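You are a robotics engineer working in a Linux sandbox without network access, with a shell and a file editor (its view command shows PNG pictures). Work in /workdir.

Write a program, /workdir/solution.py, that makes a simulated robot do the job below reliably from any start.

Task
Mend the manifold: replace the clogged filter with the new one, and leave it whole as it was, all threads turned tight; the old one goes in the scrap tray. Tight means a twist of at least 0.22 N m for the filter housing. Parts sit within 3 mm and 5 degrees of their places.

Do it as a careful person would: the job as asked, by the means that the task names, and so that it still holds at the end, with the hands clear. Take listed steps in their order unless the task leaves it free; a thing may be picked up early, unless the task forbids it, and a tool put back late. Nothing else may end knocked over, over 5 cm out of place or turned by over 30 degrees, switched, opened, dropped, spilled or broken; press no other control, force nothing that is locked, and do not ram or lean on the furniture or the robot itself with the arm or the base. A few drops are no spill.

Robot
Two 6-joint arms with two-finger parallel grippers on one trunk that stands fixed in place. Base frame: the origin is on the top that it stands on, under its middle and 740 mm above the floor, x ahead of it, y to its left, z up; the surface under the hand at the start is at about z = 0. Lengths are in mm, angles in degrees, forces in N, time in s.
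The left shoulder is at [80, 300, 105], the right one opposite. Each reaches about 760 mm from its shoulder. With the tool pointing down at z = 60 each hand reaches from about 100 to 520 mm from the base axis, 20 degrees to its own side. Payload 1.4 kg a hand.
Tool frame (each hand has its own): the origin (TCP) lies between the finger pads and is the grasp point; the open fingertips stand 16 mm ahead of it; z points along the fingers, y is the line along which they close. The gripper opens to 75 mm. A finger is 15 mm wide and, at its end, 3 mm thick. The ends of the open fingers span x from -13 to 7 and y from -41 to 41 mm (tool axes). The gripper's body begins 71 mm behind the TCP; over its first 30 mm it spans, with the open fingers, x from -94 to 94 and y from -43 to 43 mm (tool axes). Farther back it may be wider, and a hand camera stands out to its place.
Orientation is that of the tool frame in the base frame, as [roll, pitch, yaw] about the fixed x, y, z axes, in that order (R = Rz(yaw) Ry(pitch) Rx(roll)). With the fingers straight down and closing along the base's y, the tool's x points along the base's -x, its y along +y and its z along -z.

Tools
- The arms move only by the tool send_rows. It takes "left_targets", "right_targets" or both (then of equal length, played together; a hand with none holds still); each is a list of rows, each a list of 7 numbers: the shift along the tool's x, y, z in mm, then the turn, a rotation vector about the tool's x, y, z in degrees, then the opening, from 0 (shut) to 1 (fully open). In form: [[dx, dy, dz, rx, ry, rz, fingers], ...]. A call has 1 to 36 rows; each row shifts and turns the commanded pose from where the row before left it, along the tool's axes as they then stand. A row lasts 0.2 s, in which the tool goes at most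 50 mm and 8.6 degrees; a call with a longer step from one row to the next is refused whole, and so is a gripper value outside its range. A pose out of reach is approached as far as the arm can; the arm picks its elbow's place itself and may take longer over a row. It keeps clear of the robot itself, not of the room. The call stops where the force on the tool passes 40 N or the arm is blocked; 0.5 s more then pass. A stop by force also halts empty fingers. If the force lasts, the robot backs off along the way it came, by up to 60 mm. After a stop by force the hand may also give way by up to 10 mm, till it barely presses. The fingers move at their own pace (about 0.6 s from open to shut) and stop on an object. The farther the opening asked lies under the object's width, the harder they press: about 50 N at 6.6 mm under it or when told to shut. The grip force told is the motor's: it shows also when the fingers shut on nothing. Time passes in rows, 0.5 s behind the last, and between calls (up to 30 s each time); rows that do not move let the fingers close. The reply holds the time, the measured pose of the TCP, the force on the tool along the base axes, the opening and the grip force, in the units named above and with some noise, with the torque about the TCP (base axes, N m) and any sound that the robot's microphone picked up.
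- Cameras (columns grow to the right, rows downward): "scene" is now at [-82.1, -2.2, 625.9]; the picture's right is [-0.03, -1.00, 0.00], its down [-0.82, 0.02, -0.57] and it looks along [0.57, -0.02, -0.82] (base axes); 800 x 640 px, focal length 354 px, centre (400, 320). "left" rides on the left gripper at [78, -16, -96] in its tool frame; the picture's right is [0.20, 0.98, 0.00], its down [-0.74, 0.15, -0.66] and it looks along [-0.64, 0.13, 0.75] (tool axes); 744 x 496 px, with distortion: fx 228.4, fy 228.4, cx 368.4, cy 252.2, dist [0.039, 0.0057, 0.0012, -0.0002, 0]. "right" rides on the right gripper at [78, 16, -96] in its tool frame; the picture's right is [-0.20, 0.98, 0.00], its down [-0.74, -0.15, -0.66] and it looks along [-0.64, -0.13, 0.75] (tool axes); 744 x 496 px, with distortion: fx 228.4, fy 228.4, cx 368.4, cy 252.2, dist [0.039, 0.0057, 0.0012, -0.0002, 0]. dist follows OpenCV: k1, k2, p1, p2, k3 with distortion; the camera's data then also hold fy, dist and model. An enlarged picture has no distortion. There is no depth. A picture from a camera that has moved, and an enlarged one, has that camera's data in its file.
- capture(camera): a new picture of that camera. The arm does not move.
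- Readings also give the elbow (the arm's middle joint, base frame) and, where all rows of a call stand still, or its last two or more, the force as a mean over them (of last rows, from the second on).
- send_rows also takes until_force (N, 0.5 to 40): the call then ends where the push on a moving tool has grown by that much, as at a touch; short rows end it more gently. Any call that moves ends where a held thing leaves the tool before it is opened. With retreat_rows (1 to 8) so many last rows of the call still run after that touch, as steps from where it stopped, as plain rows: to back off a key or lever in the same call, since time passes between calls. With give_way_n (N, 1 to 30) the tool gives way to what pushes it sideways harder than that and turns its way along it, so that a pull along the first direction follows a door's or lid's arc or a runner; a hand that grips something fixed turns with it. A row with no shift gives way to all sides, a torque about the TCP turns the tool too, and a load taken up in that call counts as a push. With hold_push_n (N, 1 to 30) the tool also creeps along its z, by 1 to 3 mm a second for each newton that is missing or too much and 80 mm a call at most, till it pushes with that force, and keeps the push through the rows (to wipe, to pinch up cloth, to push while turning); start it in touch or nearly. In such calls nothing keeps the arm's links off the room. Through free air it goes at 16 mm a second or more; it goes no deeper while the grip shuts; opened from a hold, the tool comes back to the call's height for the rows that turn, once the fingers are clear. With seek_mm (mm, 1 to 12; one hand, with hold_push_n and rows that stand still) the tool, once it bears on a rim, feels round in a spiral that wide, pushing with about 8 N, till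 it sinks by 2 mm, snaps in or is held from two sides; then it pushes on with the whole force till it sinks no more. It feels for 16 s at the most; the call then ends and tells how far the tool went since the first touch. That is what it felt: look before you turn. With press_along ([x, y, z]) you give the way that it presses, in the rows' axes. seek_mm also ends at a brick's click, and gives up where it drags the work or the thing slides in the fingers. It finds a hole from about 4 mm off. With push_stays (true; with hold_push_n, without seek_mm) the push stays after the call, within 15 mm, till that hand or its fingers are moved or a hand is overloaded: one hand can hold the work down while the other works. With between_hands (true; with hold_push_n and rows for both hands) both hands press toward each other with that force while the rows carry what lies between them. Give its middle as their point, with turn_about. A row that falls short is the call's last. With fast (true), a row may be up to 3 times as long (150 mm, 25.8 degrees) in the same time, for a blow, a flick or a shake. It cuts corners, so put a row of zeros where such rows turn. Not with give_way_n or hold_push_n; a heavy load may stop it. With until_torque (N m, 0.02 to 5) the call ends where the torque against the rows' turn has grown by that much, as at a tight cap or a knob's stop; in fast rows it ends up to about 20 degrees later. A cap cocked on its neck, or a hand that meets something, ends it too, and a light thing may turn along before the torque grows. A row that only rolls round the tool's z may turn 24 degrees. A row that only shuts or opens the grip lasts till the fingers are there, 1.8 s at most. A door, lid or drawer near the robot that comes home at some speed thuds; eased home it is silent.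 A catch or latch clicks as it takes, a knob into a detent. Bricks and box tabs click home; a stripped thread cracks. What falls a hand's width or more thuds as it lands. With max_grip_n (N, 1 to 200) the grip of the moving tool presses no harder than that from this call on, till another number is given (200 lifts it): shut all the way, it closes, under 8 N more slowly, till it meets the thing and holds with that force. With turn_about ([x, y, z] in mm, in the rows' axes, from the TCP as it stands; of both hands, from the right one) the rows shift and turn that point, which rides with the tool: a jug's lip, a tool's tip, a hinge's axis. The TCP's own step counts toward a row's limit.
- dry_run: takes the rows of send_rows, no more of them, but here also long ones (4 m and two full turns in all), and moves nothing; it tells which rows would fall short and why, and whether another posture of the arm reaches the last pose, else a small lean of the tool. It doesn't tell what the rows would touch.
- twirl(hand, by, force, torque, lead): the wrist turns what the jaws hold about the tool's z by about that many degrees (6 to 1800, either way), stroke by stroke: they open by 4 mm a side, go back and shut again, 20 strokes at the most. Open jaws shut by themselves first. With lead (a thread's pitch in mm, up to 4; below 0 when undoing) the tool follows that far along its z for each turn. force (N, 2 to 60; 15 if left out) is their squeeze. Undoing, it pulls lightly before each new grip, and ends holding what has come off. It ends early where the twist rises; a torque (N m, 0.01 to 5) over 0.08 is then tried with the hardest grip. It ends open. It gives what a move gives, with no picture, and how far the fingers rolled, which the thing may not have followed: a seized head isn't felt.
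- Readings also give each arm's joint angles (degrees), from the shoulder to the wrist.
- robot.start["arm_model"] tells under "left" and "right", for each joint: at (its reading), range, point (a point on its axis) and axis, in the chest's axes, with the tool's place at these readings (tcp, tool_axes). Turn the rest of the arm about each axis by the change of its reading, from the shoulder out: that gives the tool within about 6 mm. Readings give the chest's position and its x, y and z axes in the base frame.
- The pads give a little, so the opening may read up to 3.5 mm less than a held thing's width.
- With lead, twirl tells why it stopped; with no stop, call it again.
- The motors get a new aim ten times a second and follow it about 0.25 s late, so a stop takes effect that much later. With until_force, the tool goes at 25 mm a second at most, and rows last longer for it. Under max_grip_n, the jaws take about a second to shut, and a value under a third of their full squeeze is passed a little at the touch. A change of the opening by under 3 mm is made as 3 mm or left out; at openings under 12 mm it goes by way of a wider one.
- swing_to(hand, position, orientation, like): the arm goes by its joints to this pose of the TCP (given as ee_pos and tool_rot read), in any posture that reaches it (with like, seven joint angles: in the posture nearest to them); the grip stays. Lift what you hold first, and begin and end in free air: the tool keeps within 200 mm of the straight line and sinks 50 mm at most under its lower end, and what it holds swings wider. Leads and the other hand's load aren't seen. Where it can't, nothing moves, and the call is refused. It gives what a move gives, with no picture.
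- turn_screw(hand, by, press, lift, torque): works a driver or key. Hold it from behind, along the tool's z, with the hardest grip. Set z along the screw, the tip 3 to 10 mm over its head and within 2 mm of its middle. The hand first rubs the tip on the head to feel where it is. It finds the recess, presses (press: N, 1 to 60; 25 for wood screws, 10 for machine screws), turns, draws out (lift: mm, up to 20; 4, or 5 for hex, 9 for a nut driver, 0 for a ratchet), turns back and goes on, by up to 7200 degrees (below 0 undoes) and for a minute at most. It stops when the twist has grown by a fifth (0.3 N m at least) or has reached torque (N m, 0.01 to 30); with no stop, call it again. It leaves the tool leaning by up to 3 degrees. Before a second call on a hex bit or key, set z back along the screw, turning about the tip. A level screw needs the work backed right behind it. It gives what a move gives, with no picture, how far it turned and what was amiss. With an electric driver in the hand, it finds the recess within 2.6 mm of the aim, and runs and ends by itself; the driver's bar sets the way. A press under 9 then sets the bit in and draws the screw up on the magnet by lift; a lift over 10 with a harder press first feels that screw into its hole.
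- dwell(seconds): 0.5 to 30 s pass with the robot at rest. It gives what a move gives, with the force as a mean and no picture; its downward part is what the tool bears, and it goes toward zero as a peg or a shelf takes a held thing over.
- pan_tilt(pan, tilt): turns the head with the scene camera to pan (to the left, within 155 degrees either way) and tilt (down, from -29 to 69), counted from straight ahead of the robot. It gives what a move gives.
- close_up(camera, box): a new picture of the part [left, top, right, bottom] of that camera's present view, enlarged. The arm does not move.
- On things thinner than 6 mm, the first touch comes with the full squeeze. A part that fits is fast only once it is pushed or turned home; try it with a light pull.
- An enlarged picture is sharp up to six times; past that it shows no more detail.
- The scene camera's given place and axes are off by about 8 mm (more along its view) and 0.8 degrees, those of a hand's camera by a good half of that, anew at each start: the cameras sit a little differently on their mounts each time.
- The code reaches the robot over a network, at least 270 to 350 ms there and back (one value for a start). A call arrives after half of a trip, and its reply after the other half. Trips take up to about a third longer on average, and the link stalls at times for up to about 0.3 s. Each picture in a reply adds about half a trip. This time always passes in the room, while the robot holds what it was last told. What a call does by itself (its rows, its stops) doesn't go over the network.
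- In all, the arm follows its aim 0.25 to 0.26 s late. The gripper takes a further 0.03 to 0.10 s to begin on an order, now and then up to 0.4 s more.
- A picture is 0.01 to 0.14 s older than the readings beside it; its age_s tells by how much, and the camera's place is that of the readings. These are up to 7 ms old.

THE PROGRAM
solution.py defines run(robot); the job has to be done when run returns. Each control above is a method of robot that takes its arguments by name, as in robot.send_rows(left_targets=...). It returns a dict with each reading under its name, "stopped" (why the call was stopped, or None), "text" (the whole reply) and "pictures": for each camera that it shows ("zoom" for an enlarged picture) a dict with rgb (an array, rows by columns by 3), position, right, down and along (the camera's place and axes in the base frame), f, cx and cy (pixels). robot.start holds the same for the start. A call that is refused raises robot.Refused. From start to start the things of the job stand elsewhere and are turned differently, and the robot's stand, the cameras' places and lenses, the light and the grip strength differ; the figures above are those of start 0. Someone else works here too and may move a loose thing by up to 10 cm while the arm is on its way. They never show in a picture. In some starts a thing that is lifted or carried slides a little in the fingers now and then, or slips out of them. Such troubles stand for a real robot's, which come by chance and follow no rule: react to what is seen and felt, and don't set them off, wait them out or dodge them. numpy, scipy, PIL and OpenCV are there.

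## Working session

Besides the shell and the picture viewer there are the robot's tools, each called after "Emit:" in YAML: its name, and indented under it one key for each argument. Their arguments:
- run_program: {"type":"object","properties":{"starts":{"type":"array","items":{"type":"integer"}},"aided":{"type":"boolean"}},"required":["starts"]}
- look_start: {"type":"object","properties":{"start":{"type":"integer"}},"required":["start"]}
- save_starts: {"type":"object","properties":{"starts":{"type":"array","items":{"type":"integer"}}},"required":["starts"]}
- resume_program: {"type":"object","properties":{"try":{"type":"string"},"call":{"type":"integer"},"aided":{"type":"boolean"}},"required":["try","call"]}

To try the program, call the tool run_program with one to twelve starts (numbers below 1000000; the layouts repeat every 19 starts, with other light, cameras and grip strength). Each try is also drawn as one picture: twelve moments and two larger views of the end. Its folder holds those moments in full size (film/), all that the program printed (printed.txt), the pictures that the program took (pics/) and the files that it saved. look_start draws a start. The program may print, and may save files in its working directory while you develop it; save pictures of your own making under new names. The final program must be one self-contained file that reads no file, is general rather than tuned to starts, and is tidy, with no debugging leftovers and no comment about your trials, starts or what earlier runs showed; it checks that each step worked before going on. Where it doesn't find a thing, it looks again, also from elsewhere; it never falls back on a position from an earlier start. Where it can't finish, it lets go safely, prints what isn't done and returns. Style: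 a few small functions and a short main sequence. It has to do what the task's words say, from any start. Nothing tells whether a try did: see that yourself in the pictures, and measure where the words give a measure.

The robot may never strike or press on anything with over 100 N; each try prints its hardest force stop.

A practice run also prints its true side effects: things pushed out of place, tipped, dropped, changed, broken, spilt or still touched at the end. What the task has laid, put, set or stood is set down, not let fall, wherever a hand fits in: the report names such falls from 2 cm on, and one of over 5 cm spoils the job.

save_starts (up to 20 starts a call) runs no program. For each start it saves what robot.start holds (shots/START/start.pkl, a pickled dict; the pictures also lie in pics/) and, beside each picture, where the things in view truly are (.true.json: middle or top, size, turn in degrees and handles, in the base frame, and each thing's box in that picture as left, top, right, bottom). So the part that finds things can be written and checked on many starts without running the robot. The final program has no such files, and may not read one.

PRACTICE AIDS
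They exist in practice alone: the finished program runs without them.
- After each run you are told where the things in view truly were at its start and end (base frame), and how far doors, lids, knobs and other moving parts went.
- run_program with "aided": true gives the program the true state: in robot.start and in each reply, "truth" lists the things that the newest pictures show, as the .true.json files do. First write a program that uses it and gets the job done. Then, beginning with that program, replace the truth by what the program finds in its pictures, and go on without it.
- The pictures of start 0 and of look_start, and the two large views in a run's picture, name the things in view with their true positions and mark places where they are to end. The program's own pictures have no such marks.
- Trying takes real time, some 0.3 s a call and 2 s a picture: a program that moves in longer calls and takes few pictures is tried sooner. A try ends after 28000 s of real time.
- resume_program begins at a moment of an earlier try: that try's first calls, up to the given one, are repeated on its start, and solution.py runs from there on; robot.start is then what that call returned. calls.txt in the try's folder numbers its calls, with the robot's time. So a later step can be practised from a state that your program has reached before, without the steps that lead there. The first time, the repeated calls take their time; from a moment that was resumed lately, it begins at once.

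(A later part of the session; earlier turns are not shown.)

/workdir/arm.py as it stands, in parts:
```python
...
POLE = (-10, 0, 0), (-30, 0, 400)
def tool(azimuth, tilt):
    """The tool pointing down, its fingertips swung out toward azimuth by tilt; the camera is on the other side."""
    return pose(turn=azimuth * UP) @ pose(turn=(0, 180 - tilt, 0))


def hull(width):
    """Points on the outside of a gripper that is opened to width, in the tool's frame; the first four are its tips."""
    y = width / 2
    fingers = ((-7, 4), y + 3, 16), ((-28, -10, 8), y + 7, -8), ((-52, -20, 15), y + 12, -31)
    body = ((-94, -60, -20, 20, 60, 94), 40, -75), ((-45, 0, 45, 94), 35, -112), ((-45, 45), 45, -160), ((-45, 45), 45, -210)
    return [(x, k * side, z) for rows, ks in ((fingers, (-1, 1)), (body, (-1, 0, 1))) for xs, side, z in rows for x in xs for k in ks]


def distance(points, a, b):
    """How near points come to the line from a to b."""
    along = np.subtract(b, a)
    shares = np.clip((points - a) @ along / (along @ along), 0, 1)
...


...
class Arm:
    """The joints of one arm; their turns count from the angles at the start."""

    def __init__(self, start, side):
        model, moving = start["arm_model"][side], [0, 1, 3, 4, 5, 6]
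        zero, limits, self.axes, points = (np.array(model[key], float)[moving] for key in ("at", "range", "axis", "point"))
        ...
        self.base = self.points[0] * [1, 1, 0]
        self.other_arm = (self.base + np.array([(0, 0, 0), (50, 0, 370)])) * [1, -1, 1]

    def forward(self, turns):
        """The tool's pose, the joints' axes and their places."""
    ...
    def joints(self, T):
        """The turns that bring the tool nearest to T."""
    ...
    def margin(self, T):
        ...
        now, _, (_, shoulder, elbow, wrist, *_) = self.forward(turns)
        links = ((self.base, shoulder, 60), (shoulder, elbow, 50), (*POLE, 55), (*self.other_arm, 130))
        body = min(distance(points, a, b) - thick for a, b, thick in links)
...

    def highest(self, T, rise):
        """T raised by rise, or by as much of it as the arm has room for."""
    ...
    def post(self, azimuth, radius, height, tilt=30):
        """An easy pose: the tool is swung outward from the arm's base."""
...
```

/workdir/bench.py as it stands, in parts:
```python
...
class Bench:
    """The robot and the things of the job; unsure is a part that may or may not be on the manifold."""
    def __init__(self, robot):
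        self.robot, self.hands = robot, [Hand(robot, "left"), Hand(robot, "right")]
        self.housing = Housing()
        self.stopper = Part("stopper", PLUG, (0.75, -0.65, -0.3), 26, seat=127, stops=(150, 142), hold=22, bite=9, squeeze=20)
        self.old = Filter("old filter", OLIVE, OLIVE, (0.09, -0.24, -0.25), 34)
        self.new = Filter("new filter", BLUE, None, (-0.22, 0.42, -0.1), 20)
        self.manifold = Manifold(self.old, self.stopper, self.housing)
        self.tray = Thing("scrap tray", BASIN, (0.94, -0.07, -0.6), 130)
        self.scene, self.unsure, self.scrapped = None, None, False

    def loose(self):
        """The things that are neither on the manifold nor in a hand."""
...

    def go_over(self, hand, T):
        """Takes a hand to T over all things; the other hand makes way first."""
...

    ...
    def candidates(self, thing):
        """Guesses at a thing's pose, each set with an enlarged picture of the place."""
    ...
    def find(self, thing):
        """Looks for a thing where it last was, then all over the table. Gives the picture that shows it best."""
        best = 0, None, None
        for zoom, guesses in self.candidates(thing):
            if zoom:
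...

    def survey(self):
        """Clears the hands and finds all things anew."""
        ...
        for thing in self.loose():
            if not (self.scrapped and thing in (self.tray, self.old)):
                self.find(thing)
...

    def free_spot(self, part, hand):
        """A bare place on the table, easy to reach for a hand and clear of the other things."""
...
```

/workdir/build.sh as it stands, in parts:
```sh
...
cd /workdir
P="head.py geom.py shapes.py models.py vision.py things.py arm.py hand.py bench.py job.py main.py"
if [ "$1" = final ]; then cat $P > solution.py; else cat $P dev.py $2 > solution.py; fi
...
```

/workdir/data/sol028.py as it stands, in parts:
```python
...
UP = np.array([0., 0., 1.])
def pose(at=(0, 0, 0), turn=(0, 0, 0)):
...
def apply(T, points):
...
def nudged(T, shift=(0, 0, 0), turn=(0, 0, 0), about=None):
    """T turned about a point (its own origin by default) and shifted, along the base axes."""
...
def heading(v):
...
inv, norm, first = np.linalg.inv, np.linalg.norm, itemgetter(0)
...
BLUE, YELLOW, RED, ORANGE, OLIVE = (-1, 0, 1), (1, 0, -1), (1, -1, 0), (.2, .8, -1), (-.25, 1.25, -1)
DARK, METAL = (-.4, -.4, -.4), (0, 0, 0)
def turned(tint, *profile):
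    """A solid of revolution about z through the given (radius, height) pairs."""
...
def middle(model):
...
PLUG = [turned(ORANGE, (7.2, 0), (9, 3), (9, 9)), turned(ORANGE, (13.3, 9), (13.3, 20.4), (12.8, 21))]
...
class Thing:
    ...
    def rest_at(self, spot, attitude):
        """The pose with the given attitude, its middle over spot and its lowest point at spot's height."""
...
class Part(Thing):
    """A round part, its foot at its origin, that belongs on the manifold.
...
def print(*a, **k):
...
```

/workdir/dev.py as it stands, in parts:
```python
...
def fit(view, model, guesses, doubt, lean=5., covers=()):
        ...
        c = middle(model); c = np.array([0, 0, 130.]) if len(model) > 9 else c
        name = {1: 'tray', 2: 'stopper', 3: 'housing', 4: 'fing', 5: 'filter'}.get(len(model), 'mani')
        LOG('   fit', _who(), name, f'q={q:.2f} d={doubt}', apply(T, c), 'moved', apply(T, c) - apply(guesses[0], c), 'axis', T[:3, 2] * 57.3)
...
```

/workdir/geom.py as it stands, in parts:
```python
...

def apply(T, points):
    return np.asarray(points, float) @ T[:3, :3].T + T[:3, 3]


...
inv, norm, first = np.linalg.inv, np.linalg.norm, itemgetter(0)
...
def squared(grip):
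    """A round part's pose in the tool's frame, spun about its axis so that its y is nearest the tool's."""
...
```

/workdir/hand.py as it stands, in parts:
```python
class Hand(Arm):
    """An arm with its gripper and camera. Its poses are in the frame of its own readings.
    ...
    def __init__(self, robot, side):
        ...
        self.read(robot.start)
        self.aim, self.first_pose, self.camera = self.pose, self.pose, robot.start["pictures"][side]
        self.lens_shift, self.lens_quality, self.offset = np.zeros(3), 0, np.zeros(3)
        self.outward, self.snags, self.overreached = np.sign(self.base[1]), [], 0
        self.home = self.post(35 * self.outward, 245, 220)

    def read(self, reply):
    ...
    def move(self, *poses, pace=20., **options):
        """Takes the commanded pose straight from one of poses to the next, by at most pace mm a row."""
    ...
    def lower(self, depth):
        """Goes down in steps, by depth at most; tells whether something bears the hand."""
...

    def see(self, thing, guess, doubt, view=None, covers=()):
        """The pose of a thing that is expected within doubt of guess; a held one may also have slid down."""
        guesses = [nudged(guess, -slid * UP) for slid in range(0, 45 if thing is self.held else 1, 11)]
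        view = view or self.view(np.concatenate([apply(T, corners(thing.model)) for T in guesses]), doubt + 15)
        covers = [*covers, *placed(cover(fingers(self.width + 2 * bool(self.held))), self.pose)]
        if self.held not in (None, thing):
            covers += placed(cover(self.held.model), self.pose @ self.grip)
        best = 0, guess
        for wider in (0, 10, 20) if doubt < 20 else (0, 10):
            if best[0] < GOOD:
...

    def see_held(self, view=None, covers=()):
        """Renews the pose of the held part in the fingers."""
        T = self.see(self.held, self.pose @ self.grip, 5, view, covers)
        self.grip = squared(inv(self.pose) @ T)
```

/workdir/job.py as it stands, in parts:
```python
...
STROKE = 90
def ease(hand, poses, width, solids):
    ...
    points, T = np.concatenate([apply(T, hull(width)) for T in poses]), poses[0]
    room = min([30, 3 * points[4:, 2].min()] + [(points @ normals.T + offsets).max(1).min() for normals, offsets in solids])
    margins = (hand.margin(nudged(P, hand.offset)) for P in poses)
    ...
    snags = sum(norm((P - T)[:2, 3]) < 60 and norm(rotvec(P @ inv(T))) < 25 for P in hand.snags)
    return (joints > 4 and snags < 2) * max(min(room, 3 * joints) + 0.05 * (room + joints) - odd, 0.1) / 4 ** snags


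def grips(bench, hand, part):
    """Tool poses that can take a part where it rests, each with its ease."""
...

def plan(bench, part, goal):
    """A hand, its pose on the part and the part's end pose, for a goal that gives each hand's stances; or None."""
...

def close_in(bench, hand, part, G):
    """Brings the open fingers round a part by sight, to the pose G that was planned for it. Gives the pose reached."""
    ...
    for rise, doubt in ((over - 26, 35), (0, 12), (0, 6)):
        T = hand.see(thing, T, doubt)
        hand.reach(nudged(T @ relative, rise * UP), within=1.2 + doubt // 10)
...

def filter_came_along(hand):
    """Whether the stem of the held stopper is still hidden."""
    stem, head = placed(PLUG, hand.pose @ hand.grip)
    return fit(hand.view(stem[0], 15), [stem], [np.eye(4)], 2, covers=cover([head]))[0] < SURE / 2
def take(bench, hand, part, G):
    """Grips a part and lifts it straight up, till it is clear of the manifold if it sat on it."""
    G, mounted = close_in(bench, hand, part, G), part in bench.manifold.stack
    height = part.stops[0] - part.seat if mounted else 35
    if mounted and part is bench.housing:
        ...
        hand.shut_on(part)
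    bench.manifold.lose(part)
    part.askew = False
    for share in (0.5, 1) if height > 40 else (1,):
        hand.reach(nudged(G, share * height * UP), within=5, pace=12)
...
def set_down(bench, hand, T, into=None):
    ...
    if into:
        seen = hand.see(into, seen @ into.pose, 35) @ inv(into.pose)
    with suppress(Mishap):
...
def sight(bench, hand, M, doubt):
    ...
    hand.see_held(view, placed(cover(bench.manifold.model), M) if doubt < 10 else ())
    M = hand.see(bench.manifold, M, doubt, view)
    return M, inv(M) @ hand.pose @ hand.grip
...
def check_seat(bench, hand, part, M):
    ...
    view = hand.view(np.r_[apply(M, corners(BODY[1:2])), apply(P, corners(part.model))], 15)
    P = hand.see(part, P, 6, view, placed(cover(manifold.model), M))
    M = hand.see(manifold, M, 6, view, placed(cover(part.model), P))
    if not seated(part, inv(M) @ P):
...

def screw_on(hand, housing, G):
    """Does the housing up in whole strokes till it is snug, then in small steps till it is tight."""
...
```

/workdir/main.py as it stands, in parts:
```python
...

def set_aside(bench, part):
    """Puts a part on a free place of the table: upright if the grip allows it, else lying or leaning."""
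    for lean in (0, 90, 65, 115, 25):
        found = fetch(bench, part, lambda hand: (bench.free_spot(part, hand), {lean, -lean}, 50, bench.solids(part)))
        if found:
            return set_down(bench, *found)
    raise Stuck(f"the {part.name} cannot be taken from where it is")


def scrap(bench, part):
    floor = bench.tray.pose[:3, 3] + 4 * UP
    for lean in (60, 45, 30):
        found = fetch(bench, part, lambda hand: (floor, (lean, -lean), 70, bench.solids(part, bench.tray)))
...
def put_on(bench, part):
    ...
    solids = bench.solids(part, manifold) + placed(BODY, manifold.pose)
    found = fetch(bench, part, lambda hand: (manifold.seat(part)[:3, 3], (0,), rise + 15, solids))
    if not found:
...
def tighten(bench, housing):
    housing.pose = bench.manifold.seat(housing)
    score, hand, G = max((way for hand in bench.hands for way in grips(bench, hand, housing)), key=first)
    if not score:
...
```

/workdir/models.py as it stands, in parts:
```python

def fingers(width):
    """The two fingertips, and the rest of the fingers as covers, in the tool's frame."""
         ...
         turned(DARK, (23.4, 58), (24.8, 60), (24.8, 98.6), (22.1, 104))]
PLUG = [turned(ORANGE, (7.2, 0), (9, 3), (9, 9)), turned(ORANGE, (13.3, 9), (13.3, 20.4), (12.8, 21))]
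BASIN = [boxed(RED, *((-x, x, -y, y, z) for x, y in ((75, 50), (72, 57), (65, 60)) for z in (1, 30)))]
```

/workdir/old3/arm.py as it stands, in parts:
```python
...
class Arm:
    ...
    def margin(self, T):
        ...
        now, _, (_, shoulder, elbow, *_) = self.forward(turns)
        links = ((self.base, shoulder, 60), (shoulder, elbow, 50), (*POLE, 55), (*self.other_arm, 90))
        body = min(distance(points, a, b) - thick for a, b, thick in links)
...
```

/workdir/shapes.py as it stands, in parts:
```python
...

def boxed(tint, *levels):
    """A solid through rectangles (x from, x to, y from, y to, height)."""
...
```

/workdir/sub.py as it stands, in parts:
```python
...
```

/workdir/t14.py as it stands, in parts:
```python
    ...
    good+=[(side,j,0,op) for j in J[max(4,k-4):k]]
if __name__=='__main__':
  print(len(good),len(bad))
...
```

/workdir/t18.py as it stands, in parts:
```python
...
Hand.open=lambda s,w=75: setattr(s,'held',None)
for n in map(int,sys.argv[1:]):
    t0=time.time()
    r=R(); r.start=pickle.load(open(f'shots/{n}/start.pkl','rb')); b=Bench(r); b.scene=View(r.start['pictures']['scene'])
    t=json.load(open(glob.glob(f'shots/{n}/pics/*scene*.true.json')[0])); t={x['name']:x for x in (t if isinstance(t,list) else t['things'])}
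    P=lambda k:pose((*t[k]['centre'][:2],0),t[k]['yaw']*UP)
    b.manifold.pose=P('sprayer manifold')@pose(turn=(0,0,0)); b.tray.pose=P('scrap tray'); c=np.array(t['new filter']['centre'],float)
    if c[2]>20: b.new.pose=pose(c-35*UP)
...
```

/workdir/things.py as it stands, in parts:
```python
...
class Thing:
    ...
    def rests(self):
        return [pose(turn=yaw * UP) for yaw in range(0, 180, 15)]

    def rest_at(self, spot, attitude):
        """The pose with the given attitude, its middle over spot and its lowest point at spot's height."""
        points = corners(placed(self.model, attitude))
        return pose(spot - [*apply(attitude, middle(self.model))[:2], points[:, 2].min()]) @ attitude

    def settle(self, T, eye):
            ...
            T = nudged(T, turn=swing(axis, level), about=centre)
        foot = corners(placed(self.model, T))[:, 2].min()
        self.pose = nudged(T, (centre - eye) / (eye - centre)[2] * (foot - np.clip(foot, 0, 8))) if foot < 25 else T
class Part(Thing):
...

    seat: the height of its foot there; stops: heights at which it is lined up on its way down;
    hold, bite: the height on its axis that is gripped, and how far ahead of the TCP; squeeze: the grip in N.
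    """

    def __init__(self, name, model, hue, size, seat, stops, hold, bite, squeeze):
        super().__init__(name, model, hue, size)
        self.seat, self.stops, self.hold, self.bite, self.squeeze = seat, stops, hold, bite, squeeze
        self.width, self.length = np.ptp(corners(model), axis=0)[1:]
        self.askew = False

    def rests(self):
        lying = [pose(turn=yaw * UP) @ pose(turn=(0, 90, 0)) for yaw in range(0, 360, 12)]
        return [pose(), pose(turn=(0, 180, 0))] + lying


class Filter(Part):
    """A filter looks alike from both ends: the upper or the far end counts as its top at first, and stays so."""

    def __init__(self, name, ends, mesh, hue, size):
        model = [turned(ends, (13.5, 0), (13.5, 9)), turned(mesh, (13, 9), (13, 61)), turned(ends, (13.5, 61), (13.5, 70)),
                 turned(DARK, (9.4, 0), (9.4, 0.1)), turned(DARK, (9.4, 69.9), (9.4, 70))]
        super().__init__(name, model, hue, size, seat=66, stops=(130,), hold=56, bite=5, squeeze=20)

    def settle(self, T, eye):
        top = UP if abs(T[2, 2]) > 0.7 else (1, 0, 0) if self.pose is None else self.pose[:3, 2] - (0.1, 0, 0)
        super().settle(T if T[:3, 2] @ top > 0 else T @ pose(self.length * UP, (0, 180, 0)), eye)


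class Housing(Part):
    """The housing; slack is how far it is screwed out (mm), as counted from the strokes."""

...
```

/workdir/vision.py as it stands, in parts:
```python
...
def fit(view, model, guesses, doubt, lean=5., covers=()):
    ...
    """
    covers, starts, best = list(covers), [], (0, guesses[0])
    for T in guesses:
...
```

```bash
cd /workdir && cp runs/030_start5/dry.pkl data/dry2.pkl && python3 - <<'EOF'
from off import *
import re,collections
D=pickle.load(open('data/dry2.pkl','rb')); S=pickle.load(open('shots/5/start.pkl','rb'))
class R: start=S
A={s:Hand(R,s) for s in ('left','right')}; O={'left':A['right'],'right':A['left']}
for s,h in A.items(): print(s,h.forward(h.joints(h.home))[2].round())
good,bad,why=[],[],collections.Counter()
for side,J,op,txt in D:
    m=re.search(r'\(row (\d+): (.*?); short by ([\d.]+)',txt); k=int(m[1])-1 if m else len(J); why[m and m[2]]+=1
    h=A[side]; o=O[side]; P=o.forward(o.joints(o.home))[2]
    def f(j):
        T,_,Q=h.forward(j); pts=apply(T,hull(75*op))
        return [distance(pts,o.base,P[1]),distance(pts,P[1],P[2]),distance(pts,P[2],P[3]),distance(pts,*h.other_arm),distance(pts,o.base,o.base+300*UP)]
    if m and 'other' in m[2]: bad.append(f(J[k]))
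    elif not m or k>8: good.append(f(J[k-1]))
print(why); good,bad=np.array(good),np.array(bad)
for n,X in (('good',good),('bad',bad)):
    print(n,len(X)); print(np.percentile(X,[0,10,50,90,100],axis=0).round()); print(np.percentile(X[:,:3].min(1),[0,10,50,90,97,100]).round())
EOF
```

```text
left [[ 60. 300.  64.]
 [ 76. 311. 105.]
 [  3. 260. 353.]
 [194. 393. 450.]
 [252. 434. 406.]
 [238. 425. 355.]]
right [[  60. -300.   64.]
 [  77. -311.  105.]
 [   3. -260.  353.]
 [ 194. -393.  450.]
 [ 252. -434.  406.]
 [ 238. -425.  355.]]
Counter({None: 351, "the arm would meet the robot's body": 31, 'the arm would meet the other arm': 18})
good 382
[[ 66.  45.  93.  40.  48.]
 [ 95.  78. 139.  71.  79.]
 [143. 123. 181. 117. 125.]
 [188. 165. 232. 154. 166.]
 [230. 213. 303. 194. 214.]]
[ 45.  77. 123. 165. 178. 213.]
bad 18
[[ 72.  40.  80.  41.  50.]
 [ 74.  44. 112.  47.  51.]
 [ 87.  65. 142.  62.  70.]
 [133.  88. 169.  89.  92.]
 [146.  97. 210. 118. 109.]]
[40. 44. 65. 88. 96. 97.]
```

```bash
cd /workdir && python3 - <<'EOF'
from off import *
import re,collections
D=pickle.load(open('data/dry2.pkl','rb')); S=pickle.load(open('shots/5/start.pkl','rb'))
class R: start=S
A={s:Hand(R,s) for s in ('left','right')}
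good,bad=[],[]
for side,J,op,txt in D:
    m=re.search(r'\(row (\d+): (.*?); short by ([\d.]+)',txt); k=int(m[1])-1 if m else len(J)
    h=A[side]
    def f(j):
        T,_,Q=h.forward(j); pts=apply(T,hull(75*op)); L=np.r_[np.linspace(Q[1],Q[2],6),np.linspace(Q[2],Q[3],8)]
        return [distance(pts,*POLE),distance(L,*POLE),distance(L,(-10,0,0),(-40,0,650)),*T[:3,3]]
    if m and 'body' in m[2]: bad.append(f(J[k]))
    elif not m or k>8: good.append(f(J[k-1]))
for n,X in (('good',np.array(good)),('bad',np.array(bad))):
    print(n,len(X)); print(np.percentile(X,[0,3,10,50,90,100],axis=0).round())
EOF
```

```text
good 369
[[  63.   75.   73.   32. -255.   20.]
 [  73.   97.   96.   66. -226.   22.]
 [  86.  114.  112.   96. -182.   32.]
 [ 133.  152.  151.  167. -104.   77.]
 [ 191.  181.  180.  208.  177.  152.]
 [ 249.  237.  236.  220.  246.  199.]]
bad 31
[[  55.   79.   78.   47. -211.   21.]
 [  65.   85.   84.   49. -200.   23.]
 [  76.  100.   99.   66. -177.   24.]
 [ 113.  123.  122.  116.  167.   42.]
 [ 184.  144.  143.  140.  206.   68.]
 [ 238.  175.  175.  186.  235.   76.]]
```

```bash
cd /workdir && python3 - <<'EOF'
from off import *
import re,collections
D=pickle.load(open('data/dry2.pkl','rb')); S=pickle.load(open('shots/5/start.pkl','rb'))
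class R: start=S
A={s:Hand(R,s) for s in ('left','right')}; O={'left':A['right'],'right':A['left']}
X=[]
for side,J,op,txt in D:
    m=re.search(r'\(row (\d+): (.*?); short by ([\d.]+)',txt); k=int(m[1])-1 if m else len(J)
    h=A[side]; o=O[side]; P=o.forward(o.joints(o.home))[2]
    if m and k<=8: continue
    T,_,Q=h.forward(J[min(k,len(J)-1)]); pts=apply(T,hull(75*op)); low=pts[pts[:,2]<60]
    X.append([0 if not m else 1 if 'body' in m[2] else 2,distance(pts,o.base,P[1]),distance(pts,P[1],P[2]),pts[:,2].min(),distance(low,o.base,o.base+60*UP) if len(low) else 999,*T[:3,3]])
X=np.array(X); print(X[X[:,0]==1].round()[:14])
for a,b in ((60,80),(75,90),(85,90),(95,90)):
    ok=(X[:,1]>a+8)&(X[:,2]>b+8); print(a,b,[(int((ok&(X[:,0]==k)).sum()),int((X[:,0]==k).sum())) for k in range(3)])
EOF
```

```text
[[   1.   94.   71.   49.  101.  136. -199.   65.]
 [   1.   94.   74.   28.  111.  136.  192.   44.]
 [   1.   77.   39.   60.  999.  116.  227.   76.]
 [   1.  135.   99.    8.  136.   66.  137.   24.]
 [   1.   79.   59.   25.   90.   74.  193.   41.]
 [   1.   79.   54.   23.   89.  104. -199.   40.]
 [   1.   73.   70.    4.  117.  144. -177.   21.]
 [   1.   87.   76.   31.  131.  112.  158.   47.]
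 [   1.  128.  103.   30.  154.  186.  131.   48.]
 [   1.  125.  110.   25.  131.   79. -148.   42.]
 [   1.  107.   78.   50.  117.  112.  171.   66.]
 [   1.   97.   82.   23.  111.  132.  178.   39.]
 [   1.   95.   68.   49.  100.  138. -211.   65.]
 [   1.   91.   71.   25.  100.  140.  206.   41.]]
60 80 [(296, 351), (10, 31), (2, 18)]
75 90 [(270, 351), (6, 31), (0, 18)]
85 90 [(270, 351), (6, 31), (0, 18)]
95 90 [(268, 351), (6, 31), (0, 18)]
```

```bash
cd /workdir && python3 - <<'EOF'
from sub import *
sub('arm.py','''        self.other_arm = (self.base + np.array([(0, 0, 0), (50, 0, 370)])) * [1, -1, 1]
''','''        self.outward = np.sign(self.base[1])
        self.home = self.post(35 * self.outward, 245, 220)
        self.other_arm = self.forward(self.joints(self.home))[2][1:3] * [1, -1, 1]
''')
sub('arm.py','(*self.other_arm, 130)','(*self.other_arm, 90)')
sub('hand.py','''        self.outward, self.snags, self.overreached = np.sign(self.base[1]), [], 0
        self.home = self.post(35 * self.outward, 245, 220)
''','''        self.snags, self.overreached = [], 0
''')
sub('arm.py','''    """The joints of one arm; their turns count from the angles at the start."""''','''    """The joints of one arm; their turns count from the angles at the start.

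    home: the pose in which it waits, out of the head's view; other_arm: the other one's upper arm while that waits.
    """''')
EOF
cat > t28.py <<'EOF'
from ov import *
import sys,time
rim=lambda r,z: turned(METAL,(r,z),(r,z+.1))
P2=PLUG[:2]+[rim(7.2,0),rim(13.2,9),rim(13,20.9)]
S=Part("stopper", P2, (0.75, -0.65, -0.3), 26, seat=127, stops=(150, 142), hold=22, bite=9, squeeze=20)
rests=[pose(),pose(turn=(0,180,0))]+[pose(turn=y*UP)@pose(turn=(0,l,0)) for l in (56,90) for y in range(0,360,24)]
if sys.argv[1]=='a':
  for a in '29_42:292 29_42:297 29_42:300 29_45:155 29_38:283 29_38:284 29_43:188 29_43:152 29_45:154'.split():
    run,n=a.split(':'); f=[f for f in fits(run) if f['n']==int(n)][0]; v=pic(f); t0=time.time()
    spot=apply(f['T'],10*UP); spot=spot*[1,1,0] if spot[2]<40 else spot-10*UP
    R=sorted([(*fit(v,P2,[S.rest_at(spot,r)],20,10,f['covers']),r) for r in rests],key=first,reverse=True)
    q,T=fit(v,P2,[S.rest_at(spot,r) for r in rests],42,10,f['covers'])
    print(a,f'{q:.2f}({tilt(T):.0f},{heading(T[:3,2]):.0f}) ||',' '.join(f'{q:.2f}({tilt(T):.0f},{heading(T[:3,2]):.0f})' for q,T,r in R[:7]))
else:
  X={}
  for run in '28_0 28_20 28_22 28_29 28_31 28_34 27_17'.split():
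    for f in fits(run):
        if len(f['model'])==2 and f['model'][0][1]==ORANGE and f['q']>.6:
            v=pic(f); q,T=fit(v,P2,[f['T']],4,5,f['covers']); X.setdefault(f['who'].split('/')[0],[]).append((f['q'],q,norm(apply(T,15*UP)-apply(f['T'],15*UP)),norm((T-f['T'])[:3,2])*57)); v.rgb=None; v.smooth={}
  for k,x in X.items(): x=np.array(x); print(k,len(x),x.min(0),np.median(x,0),x.max(0))
EOF
python3 t28.py a & python3 t28.py b; wait
```

```text
take 34 [0.66 0.56 0.04 0.04] [0.86 0.73 0.28 0.34] [0.95 0.78 1.76 2.48]
set_down 6 [0.6  0.59 0.12 0.16] [0.76 0.66 0.41 0.98] [0.87 0.77 0.97 3.31]
survey 22 [0.9  0.74 0.23 0.49] [0.97 0.82 1.23 1.46] [ 0.99  0.85 12.07  3.99]
sight 50 [0.82 0.71 0.02 0.1 ] [0.91 0.79 0.3  0.55] [0.96 0.84 4.19 3.15]
put_on 7 [0.91 0.76 0.07 0.14] [0.98 0.79 0.21 0.54] [0.99 0.84 0.41 1.25]
29_42:292 0.77(178,-14) || 0.77(178,-11) 0.77(4,167) 0.69(75,173) 0.68(50,173) 0.68(53,175) 0.59(105,-5) 0.57(54,116)
29_42:297 0.71(178,-17) || 0.71(178,-10) 0.60(6,169) 0.50(58,179) 0.50(62,-174) 0.47(89,174) 0.47(92,29) 0.46(87,-172)
29_42:300 0.63(179,-140) || 0.63(179,-144) 0.46(3,133) 0.46(88,-172) 0.44(58,-128) 0.43(89,-22) 0.43(57,-147) 0.43(86,177)
29_45:155 0.83(55,131) || 0.82(56,132) 0.82(55,130) 0.72(54,-133) 0.70(53,122) 0.69(52,-123) 0.67(44,167) 0.67(50,-120)
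29_38:283 0.41(1,-135) || 0.51(95,-77) 0.50(56,-105) 0.46(91,72) 0.44(52,-119) 0.43(93,149) 0.42(53,116) 0.42(88,-95)
29_38:284 0.44(54,-37) || 0.43(56,-38) 0.43(55,-24) 0.37(99,44) 0.37(92,73) 0.37(53,-10) 0.36(60,75) 0.36(56,102)
29_43:188 0.62(15,100) || 0.79(93,28) 0.71(92,32) 0.62(12,99) 0.57(87,170) 0.56(55,-124) 0.52(58,151) 0.52(50,-105)
29_43:152 0.53(69,168) || 0.52(2,174) 0.51(106,-9) 0.51(47,172) 0.50(177,171) 0.48(52,114) 0.48(103,-14) 0.47(50,105)
29_45:154 0.46(48,179) || 0.51(0,86) 0.46(49,179) 0.45(49,179) 0.42(104,1) 0.41(90,177) 0.41(49,124) 0.41(90,-174)
```

```bash
cd /workdir && python3 - <<'EOF'
from sub import *
s=open('vision.py').read(); i=s.index('    covers, starts, best = list(covers)')
open('vision.py','w').write(s[:i]+'''    covers, centre, starts, best = list(covers), middle(model), [], (0, guesses[0])
    for T in guesses:
        sight = apply(T, centre) - view.eye
        depths = (0,) if doubt < 0.07 * norm(sight) else (0, -0.5 * doubt, 0.5 * doubt)
        starts += [nudged(T, deeper * sight / norm(sight)) for deeper in depths]
    for bands, reach in ((1, 8), (5, 4)):
        if best[0] < GOOD:
            tries = sorted((slide(view, model, T, doubt, covers, bands) for T in starts), key=first, reverse=True)
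            tries = [refine(view, model, T, min(doubt, reach), lean, covers) for _, T in tries[:3 + len(guesses) // 6]]
            best = max(best, *tries, key=first)
    if doubt < 20:
        return best
    guesses = [best[1]] + [nudged(T, apply(best[1] - T, centre)) for T in guesses if len(guesses) > 20]
    return max(best, fit(view, model, guesses, doubt / 3, lean, covers), key=first)
''')
EOF
python3 t28.py a | cut -c1-60
```

```text
29_42:292 0.77(178,-14) || 0.78(5,168) 0.77(178,-11) 0.71(72
29_42:297 0.71(178,-17) || 0.71(178,-10) 0.60(6,169) 0.50(58
29_42:300 0.63(179,-143) || 0.63(179,-144) 0.46(3,133) 0.46(
29_45:155 0.83(55,132) || 0.83(56,131) 0.82(55,130) 0.82(55,
29_38:283 0.52(89,74) || 0.51(95,-77) 0.50(56,-105) 0.46(91,
29_38:284 0.43(55,-24) || 0.44(55,-24) 0.43(56,-38) 0.40(50,
29_43:188 0.79(94,28) || 0.79(93,28) 0.78(93,28) 0.67(26,69)
29_43:152 0.53(2,179) || 0.52(65,177) 0.52(2,178) 0.52(107,-
29_45:154 0.51(1,-3) || 0.51(0,47) 0.46(180,-117) 0.46(49,17
```

```bash
cd /workdir && python3 - <<'EOF'
from sub import *
sub('vision.py',' for T in guesses if len(guesses) > 20]',' for T in guesses]')
sub('shapes.py','''def boxed(''','''def rim(radius, height, tint=METAL):
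    return turned(tint, (radius, height), (radius, height + 0.1))


def boxed(''')
sub('shapes.py','''def fingers(width):''','''def clearance(points, solids):
    """About how near points come to solids that are given by their faces; below 0 inside."""
    return min([np.inf] + [(points @ normals.T + offsets).max(-1).min() for normals, offsets in solids])


def fingers(width):''')
sub('models.py','''(13.3, 20.4), (12.8, 21))]''','''(13.3, 20.4), (12.8, 21)),
        rim(7.2, 0), rim(13.2, 9), rim(13, 20.9)]''')
sub('things.py','''turned(DARK, (9.4, 0), (9.4, 0.1)), turned(DARK, (9.4, 69.9), (9.4, 70))]''','''rim(9.4, 0, DARK), rim(9.4, 69.9, DARK)]''')
between('things.py','''    seat: the height of its foot''','''class Filter''','''    seat: the height of its foot there; stops: heights at which it is lined up on its way down;
    hold, bite: the height on its axis that is gripped, and how far ahead of the TCP; squeeze: the grip in N;
    leans: the angles from upright at which it may be let go on the table, the best first.
    """
    leans = 0, 90

    def __init__(self, name, model, hue, size, seat, stops, hold, bite, squeeze):
        super().__init__(name, model, hue, size)
        self.seat, self.stops, self.hold, self.bite, self.squeeze = seat, stops, hold, bite, squeeze
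        self.width, self.length = np.ptp(corners(model), axis=0)[1:]
        self.askew = False

    def rests(self):
        return [pose()] + [attitude(azimuth, 90) for azimuth in range(0, 360, 12)]

    def upright(self):
        return self.pose[2, 2] > 0.9


class Stopper(Part):
    leans = 0, 15, 56, 90, 105

    def __init__(self):
        super().__init__("stopper", PLUG, (0.75, -0.65, -0.3), 26, seat=127, stops=(150, 142), hold=22, bite=9, squeeze=20)

    def rests(self):
        return [pose(), attitude(0, 180)] + [attitude(azimuth, lean) for lean in (56, 90) for azimuth in range(0, 360, 24)]


''')
sub('things.py','''    def rest_at(self, spot, attitude):
        """The pose with the given attitude, its middle over spot and its lowest point at spot's height."""
        points = corners(placed(self.model, attitude))
        return pose(spot - [*apply(attitude, middle(self.model))[:2], points[:, 2].min()]) @ attitude
''','''    def foot(self, T):
        """With the thing at T, the point under its middle and as low as its lowest."""
        return np.array([*apply(T, middle(self.model))[:2], corners(placed(self.model, T))[:, 2].min()])

    def rest_at(self, spot, T):
        return nudged(T, spot - self.foot(T))
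''')
sub('things.py','foot = corners(placed(self.model, T))[:, 2].min()','foot = self.foot(T)[2]')
sub('things.py','[pose(turn=yaw * UP) for yaw in range(0, 180, 15)]','[attitude(azimuth, 0) for azimuth in range(0, 180, 15)]')
sub('geom.py','''def apply(''','''def attitude(azimuth, lean):
    """The turn that leans z toward azimuth."""
    return pose(turn=azimuth * UP) @ pose(turn=(0, lean, 0))


def apply(''')
sub('arm.py','return pose(turn=azimuth * UP) @ pose(turn=(0, 180 - tilt, 0))','return attitude(azimuth, 180 - tilt)')
between('arm.py','def hull(','def distance','''def hull(width):
    """Points in the tool's frame that have to stay clear: the four fingertip corners at an opening of width,
    the rest of the gripper, and the camera's line of sight."""
    y = width / 2
    jaws = ((-7, 4), y + 3, 16), ((-28, -10, 8), y + 7, -8), ((-52, -20, 15), y + 12, -31)
    body = ((-94, -60, -20, 20, 60, 94), 40, -75), ((-45, 0, 45, 94), 35, -112), ((-45, 45), 45, -160), ((-45, 45), 45, -210)
    return [(x, k * side, z) for rows, ks in ((jaws, (-1, 1)), (body, (-1, 0, 1))) for xs, side, z in rows
            for x in xs for k in ks] + [(26, 0, -28), (48, 0, -56)]


''')
# hand.see takes guesses
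between('hand.py','    def see(self','        covers = [*covers','''    def see(self, thing, guesses, doubt, view=None, covers=()):
        """The pose of a thing that is expected within doubt of one of guesses, or failing that a little farther off."""
        view = view or self.view(np.concatenate([apply(T, corners(thing.model)) for T in guesses]), doubt + 15)
''')
sub('hand.py','best = 0, guess\n','best = 0, None\n')
sub('hand.py','''        """Renews the pose of the held part in the fingers."""
        T = self.see(self.held, self.pose @ self.grip, 5, view, covers)
        self.grip = squared(inv(self.pose) @ T)''','''        """Renews the pose of the held part in the fingers, where it may have slid down."""
        T = self.see(self.held, [nudged(self.pose @ self.grip, -slid * UP) for slid in range(0, 45, 11)], 5, view, covers)
        self.grip = squared(inv(self.pose) @ T)''')
sub('job.py','hand.see(into, seen @ into.pose, 35)','hand.see(into, [seen @ into.pose], 35)')
sub('job.py','hand.see(bench.manifold, M, doubt, view)','hand.see(bench.manifold, [M], doubt, view)')
sub('job.py','hand.see(part, P, 6,','hand.see(part, [P], 6,')
sub('job.py','hand.see(manifold, M, 6,','hand.see(manifold, [M], 6,')
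sub('job.py','T = hand.see(thing, T, doubt)','T = hand.see(thing, [T], doubt)')
# bench
sub('bench.py','''        self.housing = Housing()
        self.stopper = Part("stopper", PLUG, (0.75, -0.65, -0.3), 26, seat=127, stops=(150, 142), hold=22, bite=9, squeeze=20)
''','''        self.housing, self.stopper = Housing(), Stopper()
''')
sub('bench.py','''    def go_over(''','''    def in_tray(self, part):
        return (np.abs(apply(inv(self.tray.pose) @ part.pose, middle(part.model))) < (65, 50, 45)).all()

    def go_over(''')
between('bench.py','''        best = 0, None, None
''','''    def survey''','''        best, taken = (0, None, None), [] if thing is self.manifold else walls(placed(self.manifold.model, self.manifold.pose))
        for zoom, guesses in self.candidates(thing):
            if zoom:
                quality, T = fit(zoom, thing.model, guesses, 42, lean=10)
                best = max(best, (quality * (clearance(apply(T, middle(thing.model)), taken) > 4), T, zoom), key=first)
            if best[0] > (GOOD if zoom else SURE):
                thing.settle(best[1], best[2].eye)
                return best[2]
        raise Stuck(f"the {thing.name} is not to be seen")

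''')
between('bench.py','''            if not (self.scrapped and''','''    def free_spot''','''            if not (self.scrapped and thing is self.old):
                self.find(thing)
        self.scrapped |= self.old in self.loose() and self.in_tray(self.old)

''')
sub('shapes.py','''def clearance(points, solids):
    """About how near points come to solids that are given by their faces; below 0 inside."""''','''def walls(model):
    return [faces(points) for points, _ in model]


def clearance(points, solids):
    """About how near points come to solids that are given by their walls; below 0 inside."""''')
# job
sub('job.py','''room = min([30, 3 * points[4:, 2].min()] + [(points @ normals.T + offsets).max(1).min() for normals, offsets in solids])''','''room = min(30, 3 * points[4:, 2].min(), clearance(points, solids))''')
sub('job.py','snags < 2','snags < 3')
between('job.py','def grips(','def plan(','''def grips(bench, hand, part, above=0):
    """Tool poses that can take a part where it rests, or that are so far above these, each with its ease."""
    mounted, axis = part in bench.manifold.stack, part.pose[:3, 2]
    ways = [(azimuth, 30) for azimuth in range(0, 360, 10)] if abs(axis[2]) > 0.7 else [
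        (heading(axis) + end, tilt) for end in (0, 180) for tilt in (38, 30, 15, 0, -15, -30, -38)]
    at = apply(part.pose, (part.hold if part.upright() else min(part.hold, part.length - 6)) * UP)
    solids = walls(bench.solids(bench.manifold) + placed(BODY, bench.manifold.pose) if mounted else
                   bench.solids(part, bench.in_tray(part) and bench.tray))
    for way in ways:
        G = pose(at) @ tool(*way) @ pose((2, 0, -part.bite))
        G = nudged(G, (above + max(0, part.foot(part.pose)[2] + 3.5 - apply(G, hull(0))[:4, 2].min())) * UP)
        poses = [G, nudged(G, (part.stops[0] - part.seat + 15 if mounted else 60) * UP)]
        if mounted and part is bench.housing:
            poses += [nudged(G, 30 * UP, k * STROKE / 2 * UP) for k in (-1, 1)]
        yield ease(hand, poses, part.width + 26, solids), hand, G


def stances(hand, part, grip, spot, leans, rise, solids):
    """Poses at spot, leaning by one of leans, that a hand can give a part with this grip, each with its ease.

    For a part that lies on the table it counts most that its top points to the arm, so that it can be stood up.
    """
    solids, inward = walls(solids), (hand.base - spot) / norm(hand.base - spot)
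    for lean in leans:
        for azimuth in range(0, 360, 8):
            T = part.rest_at(spot, attitude(azimuth, lean))
            score = ease(hand, [T @ inv(grip), nudged(T @ inv(grip), rise * UP)], part.width + 16, solids)
            yield score + (score > 6 and abs(lean) == 90) * 80 * min(1 + T[:3, 2] @ inward, 1.2), T


def best_grip(bench, part, above=0):
    score, hand, G = max((way for hand in bench.hands for way in grips(bench, hand, part, above)), key=first)
    if not score:
        raise Stuck(f"the {part.name} is out of reach")
    return hand, G


''')
between('job.py','def close_in(','def filter_came','''def check_rest(hand, part):
    """Looks from close by whether a loose part rests the way that the head saw it."""
    guess = nudged(part.pose, hand.offset)
    T = hand.see(part, [guess] + [part.rest_at(part.foot(guess), rest) for rest in part.rests()], 35)
    if T[:3, 2] @ guess[:3, 2] < 0.9:
        part.pose = part.rest_at(part.foot(part.pose), T)
        raise Mishap(f"the {part.name} rests otherwise than it seemed")


def close_in(bench, hand, part, G):
    """Brings the open fingers round a part by sight, to the pose G that was planned for it. Gives the pose reached."""
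    mounted = part in bench.manifold.stack
    thing = bench.manifold if mounted else part
    relative, T = inv(thing.pose) @ G, nudged(thing.pose, hand.offset)
    over = max(corners(placed(part.model, part.pose))[:, 2].max() + 48 - G[2, 3], 26)
    bench.go_over(hand, hand.highest(T @ relative, over))
    hand.open(part.width + 30)
    if thing is bench.stopper:
        check_rest(hand, part)
    for rise, doubt in ((over - 26, 35), (0, 12), (0, 6)):
        T = hand.see(thing, [T], doubt)
        hand.reach(nudged(T @ relative, rise * UP), within=1.2 + doubt // 10)
    if mounted:
        hand.offset = apply(T, 130 * UP) - apply(thing.pose, 130 * UP)
    hand.grip = squared(inv(hand.pose) @ T @ inv(thing.pose) @ part.pose)
    return T @ relative


def drag(bench, part):
    """Draws a part that no grip fits into the open, with the fingertips astride its top."""
    hand, G = best_grip(bench, part, above=part.width + 3)
    solids, centre = walls(bench.solids(part)), apply(part.pose, middle(part.model))
    shift = max((50 * attitude(azimuth, 90)[:3, 2] for azimuth in range(0, 360, 15)),
                key=lambda shift: clearance(centre + shift / 2, solids) + clearance(centre + shift, solids))
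    close_in(bench, hand, part, G)
    hand.open(0.6 * part.width)
    if hand.lower(30):
        hand.move(nudged(hand.aim, -7 * UP), nudged(hand.aim, shift - 7 * UP), pace=4)
    hand.rise(50)


''')
sub('job.py','stem, head = placed(PLUG, hand.pose @ hand.grip)','stem, head = placed(PLUG[:2], hand.pose @ hand.grip)')
sub('job.py','''    G, mounted = close_in(bench, hand, part, G), part in bench.manifold.stack
''','''    hand.snags.append(G)
    G, mounted = close_in(bench, hand, part, G), part in bench.manifold.stack
''')
sub('job.py','''    bench.manifold.lose(part)
    part.askew = False
    for share''','''    hand.snags.pop()
    bench.manifold.lose(part)
    part.askew = False
    for share''')
between('main.py','def set_aside','def scrap','''def set_aside(bench, part):
    """Puts a part on a free place of the table, as nearly upright as a grip allows."""
    for lean in part.leans:
        found = fetch(bench, part, lambda hand: (bench.free_spot(part, hand), {lean, -lean}, 50, bench.solids(part)))
        if found:
            return set_down(bench, *found)
    if part not in bench.loose():
        raise Stuck(f"there is no way to set the {part.name} aside")
    drag(bench, part)


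''')
sub('main.py','''    found = fetch(bench, part, lambda hand: (manifold.seat''','''    found = part.upright() and fetch(bench, part, lambda hand: (manifold.seat''')
between('main.py','''    score, hand, G = max(''','''    screw_on(''','''    hand, planned = best_grip(bench, housing)
    G = close_in(bench, hand, housing, planned)
''')
sub('dev.py',"{1: 'tray', 2: 'stopper', 3: 'housing', 4: 'fing', 5: 'filter'}.get(len(model), 'mani')","{1: 'tray', 3: 'housing', 4: 'fing', 5: 'stopper' if model[0][1] == ORANGE else 'filter'}.get(len(model), 'mani')")
EOF
cat > t29.py <<'EOF'
# offline recovery planning from saved survey states: t29.py RUN_START:state part x y lean az
exec(open('t18.py').read().split('for n in map')[0])
import zlib
def drag(b,part):
    h,G=best_grip(b,part,part.width+3); solids,c=walls(b.solids(part)),apply(part.pose,middle(part.model))
    s=max((50*attitude(a,90)[:3,2] for a in range(0,360,15)),key=lambda s:clearance(c+s/2,solids)+clearance(c+s,solids))
    print('   drag',h.side[0],fmt(h,G),s.round()); part.pose=nudged(part.pose,s)
_sd=set_down
def set_down(b,h,T,into=None):
    p=h.held; _sd(b,h,T,into); l=tilt(T); p.pose=p.rest_at(p.foot(T),attitude(heading(T[:3,2]),0 if l<20 else 56 if l<70 and p is b.stopper else 90))
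def bench_of(n):
    r=R(); r.start=pickle.load(open(f'shots/{n}/start.pkl','rb')); b=Bench(r); b.scene=View(r.start['pictures']['scene'])
    t=json.load(open(glob.glob(f'shots/{n}/pics/*scene*.true.json')[0])); t={x['name']:x for x in (t if isinstance(t,list) else t['things'])}
    P=lambda k:pose((*t[k]['centre'][:2],0),t[k]['yaw']*UP)
    b.manifold.pose=P('sprayer manifold'); b.tray.pose=P('scrap tray'); b.scrapped=True; b.old.pose=b.tray.pose@pose((35,0,17),(0,-90,0))
    for h in b.hands: h.aim=h.pose=h.home
    return b
def trial(n,name,x,y,lean,az):
    b=bench_of(n); part=getattr(b,name); b.manifold.carry([b.new,b.stopper,b.housing][:['new','stopper','housing'].index(name)])
    part.pose=part.rest_at(np.array([x,y,0.]),attitude(az,lean)); print('case',n,name,x,y,lean,az)
    try:
        for k in range(6):
            for h in b.hands: h.aim=h.pose=h.home
            if part in b.manifold.stack: return k
            put_on(b,part)
    except Stuck as e: print('   STUCK',e)
if __name__=='__main__':
    for c in ((0,'stopper',323,-127,90,75),(1,'housing',93,-163,90,172),(4,'stopper',360,-50,180,0),(5,'stopper',315,60,90,28),(7,'stopper',386,20,56,131),(10,'housing',441,238,90,-82)): trial(*c)
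EOF
python3 t29.py | grep -v travel | sed -E 's/ +/ /g; s/\. / /g; s/\.\]/]/g'
```

```text
Traceback (most recent call last):
  File "<stdin>", line 8, in <module>
  File "/workdir/sub.py", line 2, in sub
    s=open(f).read(); assert s.count(a)==1,(f,s.count(a),a); open(f,'w').write(s.replace(a,b))
                             ^^^^^^^^^^^^^
AssertionError: ('shapes.py', 0, 'def fingers(width):')
Traceback (most recent call last):
  File "/workdir/t29.py", line 28, in <module>
    for c in ((0,'stopper',323,-127,90,75),(1,'housing',93,-163,90,172),(4,'stopper',360,-50,180,0),(5,'stopper',315,60,90,28),(7,'stopper',386,20,56,131),(10,'housing',441,238,90,-82)): trial(*c)
                                                                                                                                                                                           ~~~~~^^^^
  File "/workdir/t29.py", line 20, in trial
    part.pose=part.rest_at(np.array([x,y,0.]),attitude(az,lean)); print('case',n,name,x,y,lean,az)
                                              ^^^^^^^^
NameError: name 'attitude' is not defined
```

```bash
ls -t /tmp/bash_jobs.*/ | head -3; d=$(ls -td /tmp/bash_jobs.*/* | sed -n 2p); ls $d; cd /workdir; tail -5 shapes.py; head -3 models.py
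```

```text
044e5320f0db
__pycache__
arm.py
bench.py
build.sh
data
dev.py
dev0.py
e1.py
e10.py
e11.py
e2.py
e3.py
e4.py
e5.py
e6.py
e7.py
e8.py
e9.py
geom.py
hand.py
head.py
inj.py
job.py
kin.py
lg.sh
main.py
mis.sh
models.py
mont.py
off.py
old1
old2
old3
ov.py
ov2.py
ov3.py
pics
plot.py
res.sh
runs
shapes.py
shots
show_truth.py
solution.py
start0
sub.py
sum18.sh
sum25.py
t1.py
t10.py
t11.py
t12.py
t13.py
t14.py
t15.py
t16.py
t17.py
t18.py
t19.py
t2.py
t20.py
t21.py
t22.py
t23.py
t24.py
t25.py
t26.py
t27.py
t28.py
t29.py
t3.py
t4.py
t5.py
t6.py
t7.py
t8.py
t9.py
things.py
tm.py
tmp
vision.py

def faces(points):
    """The planes that bound a solid: outward normals and offsets."""
    planes = ConvexHull(points).equations
    return planes[:, :3], planes[:, 3]


def fingers(width):
```

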